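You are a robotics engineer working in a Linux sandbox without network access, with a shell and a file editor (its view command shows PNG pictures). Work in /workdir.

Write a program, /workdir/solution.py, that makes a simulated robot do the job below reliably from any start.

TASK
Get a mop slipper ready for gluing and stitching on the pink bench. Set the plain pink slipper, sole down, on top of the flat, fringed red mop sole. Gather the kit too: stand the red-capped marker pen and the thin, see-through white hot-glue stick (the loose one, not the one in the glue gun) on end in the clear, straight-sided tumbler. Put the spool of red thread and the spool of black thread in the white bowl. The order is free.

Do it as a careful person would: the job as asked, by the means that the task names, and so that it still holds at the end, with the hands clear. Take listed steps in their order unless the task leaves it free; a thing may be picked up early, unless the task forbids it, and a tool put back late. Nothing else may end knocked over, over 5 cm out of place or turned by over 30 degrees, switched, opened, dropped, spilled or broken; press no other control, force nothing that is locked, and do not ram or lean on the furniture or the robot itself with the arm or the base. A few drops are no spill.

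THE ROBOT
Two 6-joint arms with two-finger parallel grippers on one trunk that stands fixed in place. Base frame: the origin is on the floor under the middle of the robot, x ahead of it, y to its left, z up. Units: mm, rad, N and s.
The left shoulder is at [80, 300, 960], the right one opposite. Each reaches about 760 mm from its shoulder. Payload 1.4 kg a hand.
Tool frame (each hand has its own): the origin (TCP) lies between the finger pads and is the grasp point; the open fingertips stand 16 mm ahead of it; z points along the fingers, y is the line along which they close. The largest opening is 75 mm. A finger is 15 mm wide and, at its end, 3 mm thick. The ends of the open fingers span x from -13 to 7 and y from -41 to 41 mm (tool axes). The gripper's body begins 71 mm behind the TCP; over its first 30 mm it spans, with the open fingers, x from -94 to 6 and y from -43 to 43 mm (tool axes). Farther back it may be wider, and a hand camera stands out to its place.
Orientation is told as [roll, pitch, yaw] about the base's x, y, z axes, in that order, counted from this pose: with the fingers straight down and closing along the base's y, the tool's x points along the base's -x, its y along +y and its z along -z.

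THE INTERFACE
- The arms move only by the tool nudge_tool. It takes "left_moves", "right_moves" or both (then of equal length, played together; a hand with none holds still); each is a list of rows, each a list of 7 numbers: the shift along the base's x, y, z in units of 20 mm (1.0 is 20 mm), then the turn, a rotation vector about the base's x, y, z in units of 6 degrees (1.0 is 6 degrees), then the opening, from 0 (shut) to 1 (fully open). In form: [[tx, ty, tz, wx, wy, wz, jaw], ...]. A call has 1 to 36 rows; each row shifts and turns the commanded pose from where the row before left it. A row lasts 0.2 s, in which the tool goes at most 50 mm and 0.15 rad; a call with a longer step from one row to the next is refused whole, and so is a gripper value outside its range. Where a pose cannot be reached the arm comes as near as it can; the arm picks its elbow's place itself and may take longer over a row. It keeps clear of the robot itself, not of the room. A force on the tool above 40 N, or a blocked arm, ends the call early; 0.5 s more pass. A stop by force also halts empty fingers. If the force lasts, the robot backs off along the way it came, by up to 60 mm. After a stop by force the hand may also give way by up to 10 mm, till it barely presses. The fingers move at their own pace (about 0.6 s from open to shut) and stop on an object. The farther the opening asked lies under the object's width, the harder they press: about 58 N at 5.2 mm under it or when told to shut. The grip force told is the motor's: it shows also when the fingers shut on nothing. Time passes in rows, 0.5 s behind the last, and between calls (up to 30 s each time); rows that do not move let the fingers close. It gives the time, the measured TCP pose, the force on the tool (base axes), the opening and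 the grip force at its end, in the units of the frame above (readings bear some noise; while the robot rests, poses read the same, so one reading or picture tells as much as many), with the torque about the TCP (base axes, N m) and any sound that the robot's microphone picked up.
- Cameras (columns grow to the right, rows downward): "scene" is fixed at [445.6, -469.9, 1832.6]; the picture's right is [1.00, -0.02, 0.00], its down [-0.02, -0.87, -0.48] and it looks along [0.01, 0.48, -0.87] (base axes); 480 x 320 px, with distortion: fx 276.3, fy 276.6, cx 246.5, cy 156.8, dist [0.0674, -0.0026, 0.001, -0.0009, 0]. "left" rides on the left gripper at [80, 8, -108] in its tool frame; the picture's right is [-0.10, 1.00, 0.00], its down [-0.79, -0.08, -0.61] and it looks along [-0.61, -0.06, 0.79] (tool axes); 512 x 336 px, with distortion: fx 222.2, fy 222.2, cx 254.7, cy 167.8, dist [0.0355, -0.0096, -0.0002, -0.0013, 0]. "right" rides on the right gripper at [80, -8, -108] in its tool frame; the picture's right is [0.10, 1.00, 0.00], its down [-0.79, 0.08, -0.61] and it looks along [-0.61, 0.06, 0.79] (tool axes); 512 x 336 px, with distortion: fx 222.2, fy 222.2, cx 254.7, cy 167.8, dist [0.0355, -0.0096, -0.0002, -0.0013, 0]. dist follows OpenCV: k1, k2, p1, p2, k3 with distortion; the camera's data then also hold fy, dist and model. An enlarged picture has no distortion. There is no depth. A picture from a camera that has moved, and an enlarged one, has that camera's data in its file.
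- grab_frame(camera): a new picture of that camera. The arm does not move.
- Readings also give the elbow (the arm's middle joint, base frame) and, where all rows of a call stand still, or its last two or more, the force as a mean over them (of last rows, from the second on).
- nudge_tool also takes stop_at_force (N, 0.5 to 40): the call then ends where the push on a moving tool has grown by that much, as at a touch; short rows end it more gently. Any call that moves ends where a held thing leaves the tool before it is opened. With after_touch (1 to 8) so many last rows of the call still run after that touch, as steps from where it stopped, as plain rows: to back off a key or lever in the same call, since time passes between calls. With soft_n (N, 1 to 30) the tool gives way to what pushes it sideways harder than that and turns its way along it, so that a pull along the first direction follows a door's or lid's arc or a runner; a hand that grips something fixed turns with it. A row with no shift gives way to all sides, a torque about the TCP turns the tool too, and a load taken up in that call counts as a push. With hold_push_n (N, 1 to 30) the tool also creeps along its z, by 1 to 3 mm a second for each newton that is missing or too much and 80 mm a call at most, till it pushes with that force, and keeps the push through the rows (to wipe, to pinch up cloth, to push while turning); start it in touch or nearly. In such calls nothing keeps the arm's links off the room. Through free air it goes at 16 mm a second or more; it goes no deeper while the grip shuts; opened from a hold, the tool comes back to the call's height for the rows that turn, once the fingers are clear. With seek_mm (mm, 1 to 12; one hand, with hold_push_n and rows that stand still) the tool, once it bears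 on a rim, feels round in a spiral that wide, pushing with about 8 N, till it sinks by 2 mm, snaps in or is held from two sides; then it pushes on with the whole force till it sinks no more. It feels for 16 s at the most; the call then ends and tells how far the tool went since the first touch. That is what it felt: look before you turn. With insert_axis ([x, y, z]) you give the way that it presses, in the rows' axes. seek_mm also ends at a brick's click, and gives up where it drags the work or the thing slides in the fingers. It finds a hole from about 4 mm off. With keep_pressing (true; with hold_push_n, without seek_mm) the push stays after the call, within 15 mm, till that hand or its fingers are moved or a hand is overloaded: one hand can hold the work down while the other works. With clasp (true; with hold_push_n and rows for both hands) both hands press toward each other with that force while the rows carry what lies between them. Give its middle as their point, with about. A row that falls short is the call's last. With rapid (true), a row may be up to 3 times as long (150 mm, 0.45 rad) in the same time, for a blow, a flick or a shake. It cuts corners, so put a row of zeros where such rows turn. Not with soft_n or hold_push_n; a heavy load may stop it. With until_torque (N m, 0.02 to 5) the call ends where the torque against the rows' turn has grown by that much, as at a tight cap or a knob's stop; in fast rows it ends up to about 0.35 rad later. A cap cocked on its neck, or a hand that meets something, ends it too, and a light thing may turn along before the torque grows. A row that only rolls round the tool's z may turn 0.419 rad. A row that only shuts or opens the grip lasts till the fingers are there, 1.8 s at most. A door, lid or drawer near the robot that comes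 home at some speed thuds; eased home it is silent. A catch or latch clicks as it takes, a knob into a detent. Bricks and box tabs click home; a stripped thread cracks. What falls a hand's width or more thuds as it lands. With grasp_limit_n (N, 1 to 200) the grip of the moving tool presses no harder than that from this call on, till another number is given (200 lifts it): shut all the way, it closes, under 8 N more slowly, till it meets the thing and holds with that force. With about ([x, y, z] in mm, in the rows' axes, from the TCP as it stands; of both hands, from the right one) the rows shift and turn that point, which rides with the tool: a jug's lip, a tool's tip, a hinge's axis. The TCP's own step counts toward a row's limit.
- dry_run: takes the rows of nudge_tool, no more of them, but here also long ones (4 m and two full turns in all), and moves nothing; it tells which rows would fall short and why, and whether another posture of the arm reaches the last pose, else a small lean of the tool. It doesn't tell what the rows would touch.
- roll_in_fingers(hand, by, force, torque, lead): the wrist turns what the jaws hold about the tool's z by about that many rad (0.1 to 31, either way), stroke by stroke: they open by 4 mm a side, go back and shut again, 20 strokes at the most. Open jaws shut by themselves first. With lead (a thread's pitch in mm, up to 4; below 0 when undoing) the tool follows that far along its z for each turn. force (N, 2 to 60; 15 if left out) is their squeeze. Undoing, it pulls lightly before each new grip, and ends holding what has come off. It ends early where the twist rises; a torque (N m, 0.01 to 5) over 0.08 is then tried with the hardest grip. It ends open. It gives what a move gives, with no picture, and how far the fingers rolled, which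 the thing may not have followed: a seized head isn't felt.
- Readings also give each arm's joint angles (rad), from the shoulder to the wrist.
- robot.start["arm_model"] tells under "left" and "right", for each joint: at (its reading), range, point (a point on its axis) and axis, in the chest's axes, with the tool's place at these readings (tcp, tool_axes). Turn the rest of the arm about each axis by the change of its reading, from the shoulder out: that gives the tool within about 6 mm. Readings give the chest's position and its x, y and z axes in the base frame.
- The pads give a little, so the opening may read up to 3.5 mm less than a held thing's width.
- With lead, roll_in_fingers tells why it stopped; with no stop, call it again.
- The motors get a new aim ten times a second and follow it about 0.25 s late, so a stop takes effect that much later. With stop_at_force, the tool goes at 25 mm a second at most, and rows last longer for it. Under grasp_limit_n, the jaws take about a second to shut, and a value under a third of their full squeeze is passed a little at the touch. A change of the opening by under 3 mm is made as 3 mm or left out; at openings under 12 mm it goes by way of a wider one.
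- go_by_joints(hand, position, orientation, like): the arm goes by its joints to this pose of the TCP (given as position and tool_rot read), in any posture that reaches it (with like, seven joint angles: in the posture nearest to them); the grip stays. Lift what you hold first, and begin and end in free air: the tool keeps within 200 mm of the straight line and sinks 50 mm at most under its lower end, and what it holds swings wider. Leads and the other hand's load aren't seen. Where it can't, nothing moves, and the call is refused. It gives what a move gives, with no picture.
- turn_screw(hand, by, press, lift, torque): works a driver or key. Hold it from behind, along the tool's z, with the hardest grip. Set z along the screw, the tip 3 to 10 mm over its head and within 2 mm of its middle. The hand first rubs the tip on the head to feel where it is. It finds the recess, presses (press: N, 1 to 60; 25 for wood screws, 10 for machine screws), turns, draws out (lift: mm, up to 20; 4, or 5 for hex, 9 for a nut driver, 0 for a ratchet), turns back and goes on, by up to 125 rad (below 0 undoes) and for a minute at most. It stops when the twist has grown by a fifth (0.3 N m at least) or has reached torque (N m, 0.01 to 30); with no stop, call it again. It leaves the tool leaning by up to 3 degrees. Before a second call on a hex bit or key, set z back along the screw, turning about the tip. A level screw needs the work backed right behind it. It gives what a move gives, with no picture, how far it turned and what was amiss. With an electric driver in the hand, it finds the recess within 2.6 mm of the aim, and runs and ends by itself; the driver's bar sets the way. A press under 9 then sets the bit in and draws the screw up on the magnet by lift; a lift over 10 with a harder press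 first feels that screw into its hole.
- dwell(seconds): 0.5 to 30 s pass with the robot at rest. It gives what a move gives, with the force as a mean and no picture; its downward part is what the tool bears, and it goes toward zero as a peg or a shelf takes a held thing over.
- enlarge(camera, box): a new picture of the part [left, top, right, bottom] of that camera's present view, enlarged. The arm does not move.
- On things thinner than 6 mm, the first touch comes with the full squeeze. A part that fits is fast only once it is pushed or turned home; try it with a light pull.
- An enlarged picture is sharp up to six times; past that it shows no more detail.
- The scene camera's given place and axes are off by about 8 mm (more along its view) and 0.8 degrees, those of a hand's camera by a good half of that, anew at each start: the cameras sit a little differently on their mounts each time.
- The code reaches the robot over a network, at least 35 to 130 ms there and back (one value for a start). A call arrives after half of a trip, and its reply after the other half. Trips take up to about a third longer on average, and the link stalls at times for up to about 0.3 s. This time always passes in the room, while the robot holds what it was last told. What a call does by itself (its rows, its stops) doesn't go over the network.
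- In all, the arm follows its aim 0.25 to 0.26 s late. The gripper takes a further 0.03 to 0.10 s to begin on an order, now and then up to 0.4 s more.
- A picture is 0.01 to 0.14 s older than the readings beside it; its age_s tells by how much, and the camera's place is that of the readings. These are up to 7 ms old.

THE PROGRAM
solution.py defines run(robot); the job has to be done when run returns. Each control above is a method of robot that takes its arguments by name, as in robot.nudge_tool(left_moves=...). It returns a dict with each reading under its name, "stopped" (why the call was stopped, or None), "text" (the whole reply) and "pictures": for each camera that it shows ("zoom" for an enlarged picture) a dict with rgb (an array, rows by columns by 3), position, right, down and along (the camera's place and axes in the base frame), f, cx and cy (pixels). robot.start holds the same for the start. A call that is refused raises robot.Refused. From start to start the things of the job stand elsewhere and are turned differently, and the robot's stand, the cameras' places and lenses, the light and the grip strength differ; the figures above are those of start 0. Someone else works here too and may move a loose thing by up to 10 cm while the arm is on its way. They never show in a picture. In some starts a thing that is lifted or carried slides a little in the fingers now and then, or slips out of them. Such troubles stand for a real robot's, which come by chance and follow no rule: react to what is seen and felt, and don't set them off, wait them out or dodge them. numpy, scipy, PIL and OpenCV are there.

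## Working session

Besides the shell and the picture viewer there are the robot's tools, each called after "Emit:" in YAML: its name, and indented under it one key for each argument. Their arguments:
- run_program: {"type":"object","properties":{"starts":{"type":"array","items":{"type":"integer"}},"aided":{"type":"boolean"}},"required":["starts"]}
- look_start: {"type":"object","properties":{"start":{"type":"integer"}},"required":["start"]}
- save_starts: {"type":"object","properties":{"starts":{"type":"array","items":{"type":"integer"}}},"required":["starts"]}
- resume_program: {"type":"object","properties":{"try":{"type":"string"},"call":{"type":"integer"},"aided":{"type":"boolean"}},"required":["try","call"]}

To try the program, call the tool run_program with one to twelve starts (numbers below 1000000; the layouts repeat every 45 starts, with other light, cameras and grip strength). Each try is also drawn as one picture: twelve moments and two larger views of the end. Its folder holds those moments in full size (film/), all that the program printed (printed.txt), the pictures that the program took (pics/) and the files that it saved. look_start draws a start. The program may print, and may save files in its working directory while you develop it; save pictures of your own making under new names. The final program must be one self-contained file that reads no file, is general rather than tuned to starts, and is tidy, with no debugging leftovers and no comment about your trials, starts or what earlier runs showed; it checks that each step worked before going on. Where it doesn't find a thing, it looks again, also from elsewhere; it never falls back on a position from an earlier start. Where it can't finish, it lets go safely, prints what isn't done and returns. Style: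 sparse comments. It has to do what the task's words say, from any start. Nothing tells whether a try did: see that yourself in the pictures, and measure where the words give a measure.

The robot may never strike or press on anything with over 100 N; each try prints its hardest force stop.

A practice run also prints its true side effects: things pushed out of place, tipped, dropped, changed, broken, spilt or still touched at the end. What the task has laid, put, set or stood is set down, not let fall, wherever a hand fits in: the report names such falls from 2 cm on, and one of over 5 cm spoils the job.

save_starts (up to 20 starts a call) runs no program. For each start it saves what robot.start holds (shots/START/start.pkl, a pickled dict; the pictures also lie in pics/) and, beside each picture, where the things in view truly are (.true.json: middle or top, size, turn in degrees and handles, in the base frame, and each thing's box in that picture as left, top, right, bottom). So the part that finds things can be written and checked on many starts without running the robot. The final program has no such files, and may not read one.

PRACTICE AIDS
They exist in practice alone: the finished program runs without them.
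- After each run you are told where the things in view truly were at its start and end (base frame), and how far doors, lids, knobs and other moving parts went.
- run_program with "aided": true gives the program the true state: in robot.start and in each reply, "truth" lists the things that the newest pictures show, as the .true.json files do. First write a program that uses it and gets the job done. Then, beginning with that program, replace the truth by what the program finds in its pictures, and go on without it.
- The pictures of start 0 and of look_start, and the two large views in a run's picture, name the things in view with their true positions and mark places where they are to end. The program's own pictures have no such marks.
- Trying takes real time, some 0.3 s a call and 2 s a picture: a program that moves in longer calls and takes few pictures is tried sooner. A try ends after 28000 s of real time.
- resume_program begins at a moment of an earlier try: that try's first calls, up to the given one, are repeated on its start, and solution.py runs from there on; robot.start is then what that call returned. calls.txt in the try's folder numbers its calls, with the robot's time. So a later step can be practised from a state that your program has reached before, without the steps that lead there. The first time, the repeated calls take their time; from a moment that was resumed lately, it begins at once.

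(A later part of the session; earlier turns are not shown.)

Emit:
run_program:
  starts: [4114,167,4140,4141,4142,4143,4144,4145,4146,4147,4148,4149]
  aided: true

```text
start 4114: the program ran to its end; ended at 335 s after 185 calls; force stops 0; side effects: none; picture: runs/036_start4114/film.png
truly, at the start (base frame, mm): thread spool middle [726.0, -212.0, 821.0], turned 29.0 degrees; white bowl middle [530.0, -37.0, 831.0], turned 162.0 degrees; thread spool middle [656.0, -68.0, 821.0], turned -70.0 degrees; glue stick middle [544.0, -188.0, 803.0], turned 1.0 degrees; tumbler middle [697.0, -353.0, 855.0], turned 30.0 degrees; marker pen middle [516.0, -289.0, 809.0], turned 129.0 degrees; right-foot plain slipper middle [659.0, 132.0, 834.0], turned -5.0 degrees; mop sole middle [676.0, 380.0, 808.0], turned -160.0 degrees; mending drawer middle [670.0, -283.0, 673.0], slid to 0.0 (shut 0.0, open 340.0); craft drawer middle [670.0, 250.0, 673.0], slid to 0.0 (shut 0.0, open 340.0)
truly, at the end (base frame, mm): thread spool middle [543.0, -30.0, 828.0], turned 51.0 degrees; white bowl middle [530.0, -37.0, 831.0], turned 162.0 degrees; thread spool middle [514.0, -48.0, 828.0], turned -42.0 degrees; tumbler middle [697.0, -353.0, 855.0], turned 31.0 degrees; marker pen middle [693.0, -344.0, 877.0], turned -25.0 degrees; right-foot plain slipper middle [668.0, 380.0, 850.0], turned 19.0 degrees; mop sole middle [676.0, 380.0, 808.0], turned -160.0 degrees
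truly, parts that move: mending drawer slides from 0 (shut) to 340 (open) mm: 0 at the start, 0 to 0 on the way, 0 at the end; craft drawer slides from 0 (shut) to 340 (open) mm: 0 at the start, 0 to 0 on the way, 0 at the end; glue gun trigger slides from 0 (shut) to 14 (open) mm: -0 at the start, -0 to -0 on the way, -0 at the end; glue gun switch slides from 0 (shut) to 12 (open) mm: 0 at the start, 0 to 0 on the way, 0 at the end; loaded glue stick slides from 0 (shut) to 80 (open) mm: 0 at the start, 0 to 0 on the way, 0 at the end

start 167: the program ran to its end; ended at 351 s after 180 calls; force stops 0; side effects: none; picture: runs/036_start167/film.png
truly, at the start (base frame, mm): thread spool middle [769.0, -244.0, 821.0], turned -14.0 degrees; white bowl middle [540.0, -70.0, 831.0], turned 0.0 degrees; thread spool middle [668.0, -265.0, 821.0], turned 88.0 degrees; glue stick middle [478.0, -275.0, 803.0], turned 121.0 degrees; tumbler middle [587.0, -407.0, 855.0], turned 33.0 degrees; marker pen middle [574.0, -256.0, 809.0], turned 49.0 degrees; right-foot plain slipper middle [569.0, 72.0, 834.0], turned 1.0 degrees; mop sole middle [710.0, 257.0, 808.0], turned 178.0 degrees; mending drawer middle [670.0, -333.0, 673.0], slid to 0.0 (shut 0.0, open 340.0); craft drawer middle [670.0, 200.0, 673.0], slid to 0.0 (shut 0.0, open 340.0)
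truly, at the end (base frame, mm): thread spool middle [549.0, -54.0, 828.0], turned -9.0 degrees; white bowl middle [540.0, -70.0, 831.0], turned 0.0 degrees; thread spool middle [524.0, -79.0, 828.0], turned 130.0 degrees; glue stick middle [593.0, -422.0, 857.0], turned -50.0 degrees; tumbler middle [587.0, -407.0, 855.0], turned 34.0 degrees; marker pen middle [588.0, -387.0, 877.0], turned -62.0 degrees; right-foot plain slipper middle [708.0, 260.0, 850.0], turned -1.0 degrees; mop sole middle [710.0, 257.0, 808.0], turned 178.0 degrees
truly, parts that move: mending drawer slides from 0 (shut) to 340 (open) mm: 0 at the start, 0 to 0 on the way, 0 at the end; craft drawer slides from 0 (shut) to 340 (open) mm: 0 at the start, 0 to 0 on the way, 0 at the end; glue gun trigger slides from 0 (shut) to 14 (open) mm: -0 at the start, -0 to -0 on the way, -0 at the end; glue gun switch slides from 0 (shut) to 12 (open) mm: 0 at the start, 0 to 0 on the way, 0 at the end; loaded glue stick slides from 0 (shut) to 80 (open) mm: 0 at the start, 0 to 0 on the way, 0 at the end

start 4140: the program ran to its end; ended at 352 s after 187 calls; force stops 0; side effects: none; picture: runs/036_start4140/film.png
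truly, at the start (base frame, mm): thread spool middle [632.0, -146.0, 821.0], turned -132.0 degrees; white bowl middle [646.0, 20.0, 831.0], turned -93.0 degrees; thread spool middle [533.0, -158.0, 821.0], turned 48.0 degrees; glue stick middle [495.0, -76.0, 803.0], turned 118.0 degrees; tumbler middle [589.0, -334.0, 855.0], turned -174.0 degrees; marker pen middle [501.0, -317.0, 809.0], turned -83.0 degrees; right-foot plain slipper middle [562.0, 221.0, 834.0], turned -9.0 degrees; mop sole middle [599.0, 494.0, 808.0], turned 83.0 degrees; craft drawer middle [670.0, 300.0, 673.0], slid to 0.0 (shut 0.0, open 340.0); mending drawer middle [670.0, -233.0, 673.0], slid to 0.0 (shut 0.0, open 340.0)
truly, at the end (base frame, mm): thread spool middle [663.0, 31.0, 828.0], turned -121.0 degrees; white bowl middle [646.0, 20.0, 831.0], turned -93.0 degrees; thread spool middle [636.0, 15.0, 828.0], turned 81.0 degrees; glue stick middle [604.0, -335.0, 857.0], turned 21.0 degrees; tumbler middle [589.0, -334.0, 855.0], turned -174.0 degrees; marker pen middle [583.0, -328.0, 877.0], turned -75.0 degrees; right-foot plain slipper middle [592.0, 487.0, 850.0], turned 84.0 degrees; mop sole middle [599.0, 494.0, 808.0], turned 83.0 degrees
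truly, parts that move: craft drawer slides from 0 (shut) to 340 (open) mm: 0 at the start, 0 to 0 on the way, 0 at the end; mending drawer slides from 0 (shut) to 340 (open) mm: 0 at the start, 0 to 0 on the way, 0 at the end; glue gun trigger slides from 0 (shut) to 14 (open) mm: -0 at the start, -0 to -0 on the way, -0 at the end; glue gun switch slides from 0 (shut) to 12 (open) mm: 0 at the start, 0 to 0 on the way, 0 at the end; loaded glue stick slides from 0 (shut) to 80 (open) mm: 0 at the start, 0 to 0 on the way, 0 at the end

start 4141: the program ran to its end; ended at 361 s after 193 calls; force stops 0; side effects: none; picture: runs/036_start4141/film.png
truly, at the start (base frame, mm): thread spool middle [730.0, -237.0, 821.0], turned -134.0 degrees; white bowl middle [583.0, -58.0, 831.0], turned -86.0 degrees; thread spool middle [619.0, -237.0, 821.0], turned -105.0 degrees; glue stick middle [523.0, -211.0, 803.0], turned 150.0 degrees; tumbler middle [624.0, -368.0, 855.0], turned -164.0 degrees; marker pen middle [508.0, -399.0, 809.0], turned 127.0 degrees; right-foot plain slipper middle [600.0, 111.0, 834.0], turned 0.0 degrees; mop sole middle [681.0, 343.0, 808.0], turned -162.0 degrees; mending drawer middle [670.0, -333.0, 673.0], slid to 0.0 (shut 0.0, open 340.0); craft drawer middle [670.0, 200.0, 673.0], slid to 0.0 (shut 0.0, open 340.0)
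truly, at the end (base frame, mm): thread spool middle [598.0, -51.0, 828.0], turned -134.0 degrees; white bowl middle [583.0, -58.0, 831.0], turned -87.0 degrees; thread spool middle [569.0, -66.0, 828.0], turned -86.0 degrees; tumbler middle [624.0, -368.0, 855.0], turned -164.0 degrees; marker pen middle [617.0, -358.0, 877.0], turned -26.0 degrees; right-foot plain slipper middle [678.0, 342.0, 850.0], turned 17.0 degrees; mop sole middle [681.0, 343.0, 808.0], turned -162.0 degrees
truly, parts that move: mending drawer slides from 0 (shut) to 340 (open) mm: 0 at the start, 0 to 0 on the way, 0 at the end; craft drawer slides from 0 (shut) to 340 (open) mm: 0 at the start, 0 to 0 on the way, 0 at the end; glue gun trigger slides from 0 (shut) to 14 (open) mm: -0 at the start, -0 to -0 on the way, -0 at the end; loaded glue stick slides from 0 (shut) to 80 (open) mm: 0 at the start, 0 to 0 on the way, 0 at the end; glue gun switch slides from 0 (shut) to 12 (open) mm: 0 at the start, 0 to 0 on the way, 0 at the end

start 4142: the program ran to its end; ended at 399 s after 184 calls; force stops 0; side effects: none; picture: runs/036_start4142/film.png
truly, at the start (base frame, mm): thread spool middle [647.0, -151.0, 821.0], turned 23.0 degrees; white bowl middle [590.0, -20.0, 831.0], turned 0.0 degrees; thread spool middle [580.0, -171.0, 821.0], turned 176.0 degrees; glue stick middle [540.0, -160.0, 803.0], turned 90.0 degrees; tumbler middle [653.0, -289.0, 855.0], turned -131.0 degrees; marker pen middle [617.0, -415.0, 809.0], turned 145.0 degrees; right-foot plain slipper middle [647.0, 135.0, 834.0], turned 175.0 degrees; mop sole middle [687.0, 431.0, 808.0], turned 4.0 degrees; mending drawer middle [720.0, -283.0, 673.0], slid to 0.0 (shut 0.0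, open 340.0); craft drawer middle [720.0, 250.0, 673.0], slid to 0.0 (shut 0.0, open 340.0)
truly, at the end (base frame, mm): thread spool middle [603.0, -14.0, 828.0], turned 41.0 degrees; white bowl middle [590.0, -20.0, 831.0], turned 0.0 degrees; thread spool middle [570.0, -31.0, 828.0], turned -171.0 degrees; glue stick middle [667.0, -291.0, 857.0], turned -161.0 degrees; tumbler middle [653.0, -289.0, 855.0], turned -131.0 degrees; marker pen middle [650.0, -301.0, 876.0], turned -80.0 degrees; right-foot plain slipper middle [686.0, 426.0, 850.0], turned -176.0 degrees; mop sole middle [687.0, 431.0, 808.0], turned 4.0 degrees
truly, parts that move: mending drawer slides from 0 (shut) to 340 (open) mm: 0 at the start, 0 to 0 on the way, 0 at the end; craft drawer slides from 0 (shut) to 340 (open) mm: 0 at the start, 0 to 0 on the way, 0 at the end; glue gun trigger slides from 0 (shut) to 14 (open) mm: -0 at the start, -0 to -0 on the way, -0 at the end; glue gun switch slides from 0 (shut) to 12 (open) mm: 0 at the start, 0 to 0 on the way, 0 at the end; loaded glue stick slides from 0 (shut) to 80 (open) mm: 0 at the start, 0 to 0 on the way, 0 at the end

start 4143: the program ran to its end; ended at 391 s after 216 calls; force stops 0; side effects: none; picture: runs/036_start4143/film.png
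truly, at the start (base frame, mm): thread spool middle [672.0, -73.0, 821.0], turned -13.0 degrees; white bowl middle [518.0, 38.0, 831.0], turned 170.0 degrees; thread spool middle [521.0, -202.0, 821.0], turned 106.0 degrees; glue stick middle [603.0, -177.0, 803.0], turned 108.0 degrees; tumbler middle [686.0, -191.0, 855.0], turned -34.0 degrees; marker pen middle [529.0, -299.0, 809.0], turned -28.0 degrees; right-foot plain slipper middle [577.0, 202.0, 834.0], turned -178.0 degrees; mop sole middle [617.0, 423.0, 808.0], turned 31.0 degrees; craft drawer middle [670.0, 300.0, 673.0], slid to 0.0 (shut 0.0, open 340.0); mending drawer middle [670.0, -233.0, 673.0], slid to 0.0 (shut 0.0, open 340.0)
truly, at the end (base frame, mm): thread spool middle [528.0, 47.0, 828.0], turned 4.0 degrees; white bowl middle [518.0, 38.0, 831.0], turned 170.0 degrees; thread spool middle [506.0, 30.0, 828.0], turned 131.0 degrees; tumbler middle [686.0, -191.0, 855.0], turned -34.0 degrees; marker pen middle [682.0, -202.0, 877.0], turned 140.0 degrees; right-foot plain slipper middle [615.0, 417.0, 850.0], turned -149.0 degrees; mop sole middle [616.0, 422.0, 808.0], turned 31.0 degrees
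truly, parts that move: craft drawer slides from 0 (shut) to 340 (open) mm: 0 at the start, 0 to 0 on the way, 0 at the end; mending drawer slides from 0 (shut) to 340 (open) mm: 0 at the start, 0 to 0 on the way, 0 at the end; glue gun trigger slides from 0 (shut) to 14 (open) mm: -0 at the start, -0 to -0 on the way, -0 at the end; loaded glue stick slides from 0 (shut) to 80 (open) mm: 0 at the start, 0 to 0 on the way, 0 at the end

start 4144: the program ran to its end; ended at 392 s after 173 calls; force stops 0; side effects: none; picture: runs/036_start4144/film.png
truly, at the start (base frame, mm): thread spool middle [767.0, -121.0, 821.0], turned 149.0 degrees; white bowl middle [630.0, 0.0, 831.0], turned 166.0 degrees; thread spool middle [560.0, -135.0, 821.0], turned -133.0 degrees; glue stick middle [504.0, -206.0, 803.0], turned 180.0 degrees; tumbler middle [638.0, -196.0, 855.0], turned 169.0 degrees; marker pen middle [645.0, -320.0, 809.0], turned 0.0 degrees; right-foot plain slipper middle [600.0, 161.0, 834.0], turned 0.0 degrees; mop sole middle [637.0, 417.0, 808.0], turned -170.0 degrees; mending drawer middle [670.0, -283.0, 673.0], slid to 0.0 (shut 0.0, open 340.0); craft drawer middle [670.0, 250.0, 673.0], slid to 0.0 (shut 0.0, open 340.0)
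truly, at the end (base frame, mm): thread spool middle [622.0, -20.0, 830.0], turned -174.0 degrees; white bowl middle [630.0, 0.0, 831.0], turned 166.0 degrees; thread spool middle [651.0, -4.0, 828.0], turned -114.0 degrees; glue stick middle [623.0, -205.0, 857.0], turned 171.0 degrees; tumbler middle [638.0, -196.0, 855.0], turned 169.0 degrees; marker pen middle [628.0, -186.0, 876.0], turned -15.0 degrees; right-foot plain slipper middle [639.0, 415.0, 850.0], turned 9.0 degrees; mop sole middle [638.0, 416.0, 808.0], turned -170.0 degrees
truly, parts that move: mending drawer slides from 0 (shut) to 340 (open) mm: 0 at the start, 0 to 0 on the way, 0 at the end; craft drawer slides from 0 (shut) to 340 (open) mm: 0 at the start, 0 to 0 on the way, 0 at the end; glue gun trigger slides from 0 (shut) to 14 (open) mm: -0 at the start, -0 to -0 on the way, -0 at the end; loaded glue stick slides from 0 (shut) to 80 (open) mm: 0 at the start, 0 to 0 on the way, 0 at the end; glue gun switch slides from 0 (shut) to 12 (open) mm: 0 at the start, 0 to 0 on the way, 0 at the end

start 4145: the program ran to its end; ended at 339 s after 186 calls; force stops 0; side effects: none; picture: runs/036_start4145/film.png
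truly, at the start (base frame, mm): thread spool middle [754.0, -139.0, 821.0], turned 37.0 degrees; white bowl middle [597.0, -22.0, 831.0], turned 89.0 degrees; thread spool middle [635.0, -253.0, 821.0], turned 178.0 degrees; glue stick middle [490.0, -116.0, 803.0], turned 1.0 degrees; tumbler middle [732.0, -218.0, 855.0], turned -83.0 degrees; marker pen middle [502.0, -349.0, 809.0], turned 5.0 degrees; right-foot plain slipper middle [557.0, 144.0, 834.0], turned -1.0 degrees; mop sole middle [752.0, 342.0, 808.0], turned -170.0 degrees; mending drawer middle [670.0, -283.0, 673.0], slid to 0.0 (shut 0.0, open 340.0); craft drawer middle [670.0, 250.0, 673.0], slid to 0.0 (shut 0.0, open 340.0)
truly, at the end (base frame, mm): thread spool middle [575.0, -23.0, 828.0], turned 56.0 degrees; white bowl middle [597.0, -22.0, 831.0], turned 89.0 degrees; thread spool middle [617.0, -11.0, 828.0], turned -159.0 degrees; tumbler middle [732.0, -218.0, 855.0], turned -83.0 degrees; marker pen middle [740.0, -217.0, 877.0], turned 52.0 degrees; right-foot plain slipper middle [753.0, 346.0, 850.0], turned 12.0 degrees; mop sole middle [752.0, 342.0, 808.0], turned -170.0 degrees
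truly, parts that move: mending drawer slides from 0 (shut) to 340 (open) mm: 0 at the start, 0 to 0 on the way, 0 at the end; craft drawer slides from 0 (shut) to 340 (open) mm: 0 at the start, 0 to 0 on the way, 0 at the end; glue gun trigger slides from 0 (shut) to 14 (open) mm: -0 at the start, -0 to -0 on the way, -0 at the end; loaded glue stick slides from 0 (shut) to 80 (open) mm: 0 at the start, 0 to 0 on the way, 0 at the end; glue gun switch slides from 0 (shut) to 12 (open) mm: 0 at the start, 0 to 0 on the way, 0 at the end

start 4146: the program ran to its end; ended at 331 s after 177 calls; force stops 0; side effects: none; picture: runs/036_start4146/film.png
truly, at the start (base frame, mm): thread spool middle [630.0, -121.0, 821.0], turned -5.0 degrees; white bowl middle [541.0, 14.0, 831.0], turned 4.0 degrees; thread spool middle [568.0, -236.0, 821.0], turned -34.0 degrees; glue stick middle [521.0, -183.0, 803.0], turned 14.0 degrees; tumbler middle [673.0, -217.0, 855.0], turned -143.0 degrees; marker pen middle [611.0, -368.0, 809.0], turned -76.0 degrees; right-foot plain slipper middle [600.0, 161.0, 834.0], turned 0.0 degrees; mop sole middle [713.0, 373.0, 808.0], turned 0.0 degrees; mending drawer middle [670.0, -283.0, 673.0], slid to 0.0 (shut 0.0, open 340.0); craft drawer middle [670.0, 250.0, 673.0], slid to 0.0 (shut 0.0, open 340.0)
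truly, at the end (base frame, mm): thread spool middle [556.0, 21.0, 828.0], turned 20.0 degrees; white bowl middle [541.0, 14.0, 831.0], turned 4.0 degrees; thread spool middle [528.0, 17.0, 828.0], turned -49.0 degrees; glue stick middle [678.0, -206.0, 856.0], turned 92.0 degrees; tumbler middle [673.0, -217.0, 855.0], turned -143.0 degrees; marker pen middle [663.0, -218.0, 876.0], turned 8.0 degrees; right-foot plain slipper middle [710.0, 375.0, 850.0], turned 1.0 degrees; mop sole middle [713.0, 373.0, 808.0], turned 0.0 degrees
truly, parts that move: mending drawer slides from 0 (shut) to 340 (open) mm: 0 at the start, 0 to 0 on the way, 0 at the end; craft drawer slides from 0 (shut) to 340 (open) mm: 0 at the start, 0 to 0 on the way, 0 at the end; glue gun trigger slides from 0 (shut) to 14 (open) mm: -0 at the start, -0 to -0 on the way, -0 at the end; glue gun switch slides from 0 (shut) to 12 (open) mm: 0 at the start, 0 to 0 on the way, 0 at the end; loaded glue stick slides from 0 (shut) to 80 (open) mm: 0 at the start, 0 to 0 on the way, 0 at the end

start 4147: the program ran to its end; ended at 334 s after 179 calls; force stops 0; side effects: none; picture: runs/036_start4147/film.png
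truly, at the start (base frame, mm): thread spool middle [711.0, 0.0, 821.0], turned -50.0 degrees; white bowl middle [562.0, 42.0, 831.0], turned -93.0 degrees; thread spool middle [626.0, -176.0, 821.0], turned 39.0 degrees; glue stick middle [538.0, -98.0, 803.0], turned 138.0 degrees; tumbler middle [545.0, -228.0, 855.0], turned 60.0 degrees; marker pen middle [500.0, -337.0, 809.0], turned 152.0 degrees; right-foot plain slipper middle [614.0, 215.0, 834.0], turned 3.0 degrees; mop sole middle [583.0, 484.0, 808.0], turned -179.0 degrees; craft drawer middle [670.0, 300.0, 673.0], slid to 0.0 (shut 0.0, open 340.0); mending drawer middle [670.0, -233.0, 673.0], slid to 0.0 (shut 0.0, open 340.0)
truly, at the end (base frame, mm): thread spool middle [582.0, 46.0, 828.0], turned -58.0 degrees; white bowl middle [562.0, 42.0, 831.0], turned -93.0 degrees; thread spool middle [545.0, 29.0, 828.0], turned 121.0 degrees; glue stick middle [558.0, -223.0, 856.0], turned 51.0 degrees; tumbler middle [545.0, -228.0, 855.0], turned 61.0 degrees; marker pen middle [543.0, -242.0, 876.0], turned 107.0 degrees; right-foot plain slipper middle [585.0, 488.0, 850.0], turned 1.0 degrees; mop sole middle [583.0, 484.0, 808.0], turned -179.0 degrees
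truly, parts that move: craft drawer slides from 0 (shut) to 340 (open) mm: 0 at the start, 0 to 0 on the way, 0 at the end; mending drawer slides from 0 (shut) to 340 (open) mm: 0 at the start, 0 to 0 on the way, 0 at the end; glue gun trigger slides from 0 (shut) to 14 (open) mm: -0 at the start, -0 to -0 on the way, -0 at the end; glue gun switch slides from 0 (shut) to 12 (open) mm: 0 at the start, 0 to 0 on the way, 0 at the end; loaded glue stick slides from 0 (shut) to 80 (open) mm: 0 at the start, 0 to 0 on the way, 0 at the end

start 4148: the program ran to its end; ended at 394 s after 178 calls; force stops 0; side effects: none; picture: runs/036_start4148/film.png
truly, at the start (base frame, mm): thread spool middle [739.0, -226.0, 821.0], turned 150.0 degrees; white bowl middle [540.0, -20.0, 831.0], turned 0.0 degrees; thread spool middle [645.0, -236.0, 821.0], turned 137.0 degrees; glue stick middle [490.0, -160.0, 803.0], turned 90.0 degrees; tumbler middle [680.0, -367.0, 855.0], turned -96.0 degrees; marker pen middle [523.0, -299.0, 809.0], turned 87.0 degrees; right-foot plain slipper middle [565.0, 143.0, 834.0], turned 173.0 degrees; mop sole middle [623.0, 372.0, 808.0], turned 153.0 degrees; mending drawer middle [670.0, -283.0, 673.0], slid to 0.0 (shut 0.0, open 340.0); craft drawer middle [670.0, 250.0, 673.0], slid to 0.0 (shut 0.0, open 340.0)
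truly, at the end (base frame, mm): thread spool middle [554.0, -11.0, 828.0], turned 174.0 degrees; white bowl middle [540.0, -20.0, 831.0], turned 0.0 degrees; thread spool middle [526.0, -29.0, 828.0], turned 161.0 degrees; glue stick middle [666.0, -372.0, 857.0], turned -7.0 degrees; tumbler middle [680.0, -367.0, 855.0], turned -96.0 degrees; marker pen middle [684.0, -355.0, 877.0], turned 27.0 degrees; right-foot plain slipper middle [618.0, 368.0, 850.0], turned 154.0 degrees; mop sole middle [623.0, 372.0, 808.0], turned 153.0 degrees
truly, parts that move: mending drawer slides from 0 (shut) to 340 (open) mm: 0 at the start, 0 to 0 on the way, 0 at the end; craft drawer slides from 0 (shut) to 340 (open) mm: 0 at the start, 0 to 0 on the way, 0 at the end; glue gun trigger slides from 0 (shut) to 14 (open) mm: -0 at the start, -0 to -0 on the way, -0 at the end; loaded glue stick slides from 0 (shut) to 80 (open) mm: 0 at the start, 0 to 0 on the way, 0 at the end; glue gun switch slides from 0 (shut) to 12 (open) mm: 0 at the start, 0 to 0 on the way, 0 at the end

start 4149: the program ran to its end; ended at 410 s after 212 calls; force stops 0; side effects: none; picture: runs/036_start4149/film.png
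truly, at the start (base frame, mm): thread spool middle [756.0, -96.0, 821.0], turned 135.0 degrees; white bowl middle [710.0, 33.0, 831.0], turned -159.0 degrees; thread spool middle [534.0, -147.0, 821.0], turned -25.0 degrees; glue stick middle [538.0, -43.0, 803.0], turned -68.0 degrees; tumbler middle [774.0, -225.0, 855.0], turned 124.0 degrees; marker pen middle [553.0, -372.0, 809.0], turned 63.0 degrees; right-foot plain slipper middle [733.0, 231.0, 834.0], turned 178.0 degrees; mop sole middle [742.0, 443.0, 808.0], turned -162.0 degrees; craft drawer middle [720.0, 300.0, 673.0], slid to 0.0 (shut 0.0, open 340.0); mending drawer middle [720.0, -233.0, 673.0], slid to 0.0 (shut 0.0, open 340.0)
truly, at the end (base frame, mm): thread spool middle [704.0, 11.0, 828.0], turned 154.0 degrees; white bowl middle [710.0, 33.0, 831.0], turned -159.0 degrees; thread spool middle [727.0, 26.0, 828.0], turned -4.0 degrees; tumbler middle [774.0, -225.0, 855.0], turned 124.0 degrees; marker pen middle [773.0, -213.0, 877.0], turned -16.0 degrees; right-foot plain slipper middle [739.0, 444.0, 850.0], turned -162.0 degrees; mop sole middle [742.0, 443.0, 808.0], turned -162.0 degrees
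truly, parts that move: craft drawer slides from 0 (shut) to 340 (open) mm: 0 at the start, 0 to 0 on the way, 0 at the end; mending drawer slides from 0 (shut) to 340 (open) mm: 0 at the start, 0 to 0 on the way, 0 at the end; glue gun trigger slides from 0 (shut) to 14 (open) mm: -0 at the start, -0 to -0 on the way, -0 at the end; glue gun switch slides from 0 (shut) to 12 (open) mm: 0 at the start, 0 to 0 on the way, 0 at the end; loaded glue stick slides from 0 (shut) to 80 (open) mm: 0 at the start, 0 to 0 on the way, 0 at the end
```

```bash
cd /workdir/dev; python3 s.py 036; cat s.py; for r in ../runs/036_*; do echo $r $(grep in_tumbler $r/notes.txt | sed 's/.*in_tumbler \[\([a-z]\).*-> \[\([0-9.-]*\),.*/\1\2/' | tr '\n' ' '); done
```

```text
036_start167   OK  | sl  4/-179/0 sp 18/ 0 sp 18/ 0 ma 20/86/8 gl 16/76/8 | t345 cpu 163   
036_start4114  OK  | sl  8/ 179/0 sp 15/ 0 sp 19/ 0 ma 10/91/9 gl? | t328 cpu 154   
036_start4140  OK  | sl 10/   1/0 sp 20/ 0 sp 11/ 0 ma  8/90/9 gl 15/82/8 | t345 cpu 168   
036_start4141  OK  | sl  3/ 179/0 sp 17/ 0 sp 16/ 0 ma 12/90/9 gl? | t354 cpu 173   
036_start4142  OK  | sl  5/-180/0 sp 14/ 0 sp 23/ 0 ma 12/73/8 gl 14/78/8 | t392 cpu 351   
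036_start4143  OK  | sl  5/-180/0 sp 13/ 0 sp 14/ 0 ma 12/90/9 gl? | t384 cpu 167   
036_start4144  OK  | sl  1/ 179/0 sp 22/ 8 sp 21/ 0 ma 14/105/8 gl 17/104/8 | t386 cpu 306   
036_start4145  OK  | sl  4/-178/0 sp 22/ 0 sp 23/ 0 ma  8/90/9 gl? | t332 cpu 143   
036_start4146  OK  | sl  4/   1/0 sp 17/ 0 sp 13/ 0 ma 10/90/9 gl 12/88/8 | t325 cpu 165   
036_start4147  OK  | sl  4/-180/0 sp 20/ 0 sp 21/ 0 ma 14/78/8 gl 14/82/8 | t327 cpu 157   
036_start4148  OK  | sl  6/   1/0 sp 17/ 0 sp 17/ 0 ma 13/90/9 gl 15/108/8 | t388 cpu 249   
036_start4149  OK  | sl  3/   0/0 sp 23/ 0 sp 18/ 0 ma 12/90/9 gl? | t404 cpu 162  ['stopped in row 8 (right hand): the held '] 
"""verdict per run: python3 dev/s.py PREFIX"""
import sys,glob,pickle,re,numpy as np
def verdict(d):
    L=pickle.load(open(d+'/log.pkl','rb')); N=open(d+'/notes.txt').read()
    out=[];bad=[]
    T=L[-1][2].get('truth') or []
    g=lambda n:[t for t in T if t['name']==n]
    xy=lambda a,b:np.hypot(*(np.array(a['centre'])-b['centre'])[:2])
    if T:
        try:
            s,m=g('right-foot plain slipper')[0],g('mop sole')[0]
            dy=(s['yaw']-m['yaw']+180)%360-180
            out.append('sl %2.0f/%4.0f/%d'%(xy(s,m),dy,s['tilt']))
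            if xy(s,m)>25 or min(abs(dy),180-abs(dy))>15 or s['tilt']>8 or not 812<s['foot_top_z'][0]<820: bad.append('slipper')
        except IndexError: bad.append('slipper?')
        b=g('white bowl')
        for s in g('thread spool'):
            out.append('sp %2.0f/%2d'%(xy(s,b[0]),s['tilt']))
            if xy(s,b[0])>60 or s['foot_top_z'][0]>850: bad.append('spool')
        if len(g('thread spool'))<2: bad.append('spool?')
        t=g('tumbler')
        for n in('marker pen','glue stick'):
            if (not g(n) or not t): (out if n=='glue stick' and 'glue' not in open(d+'/printed.txt').read() else bad).append(n[:2]+'?');continue
            s=g(n)[0]; out.append('%s %2.0f/%d/%.0f'%(n[:2],xy(s,t[0]),s['tilt'],s['foot_top_z'][0]-800))
            if xy(s,t[0])>30 or s['tilt']<45 or s['foot_top_z'][0]>830 or t[0]['tilt']>5: bad.append(n)
    sb=re.findall(r'SETBACK in \w+ (.*)',N)
    pr=open(d+'/printed.txt').read().strip().replace('\n','; ')
    return '%-14s %s | %s | t%.0f %s %s %s %s'%(d.split('/')[-1],'OK ' if T and not bad else 'BAD '+','.join(bad) if T else '?',' '.join(out),L[-1][2].get('t',0) or next(r['t'] for n,k,r in L[::-1] if 't' in r),re.findall(r'cpu \d+',N)[-1],'CRASH' if 'Traceback' in N else '',[x[:40] for x in sb] or '',pr[:90])
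if __name__=='__main__':
    for p in sys.argv[1:]:
        for d in sorted(glob.glob('/workdir/runs/%s_*'%p),key=lambda d:int(d.split('start')[-1])):
            try: print(verdict(d))
            except FileNotFoundError: print(d,'no log')
../runs/036_start167 g0.89 m0.47 g0.43 m0.47
../runs/036_start4114 g0.79 m0.74 g0.70 m0.74
../runs/036_start4140 g0.46 m0.47 g0.38 m0.47
../runs/036_start4141 g0.82 m0.69 g0.76 m0.69
../runs/036_start4142 g0.73 m0.50 g0.66 m0.50
../runs/036_start4143 g0.73 m0.76 g0.68 m0.77
../runs/036_start4144 g0.84 m0.43 g0.17 m0.42
../runs/036_start4145 g0.73 m0.76 g0.40 m0.76
../runs/036_start4146 g0.81 m0.69 g0.74 m0.68
../runs/036_start4147 g0.57 m0.57 g0.47 m0.59
../runs/036_start4148 g0.82 m0.64 g0.57 m0.64
../runs/036_start4149 g0.79 m0.71 g0.58 m0.71
```

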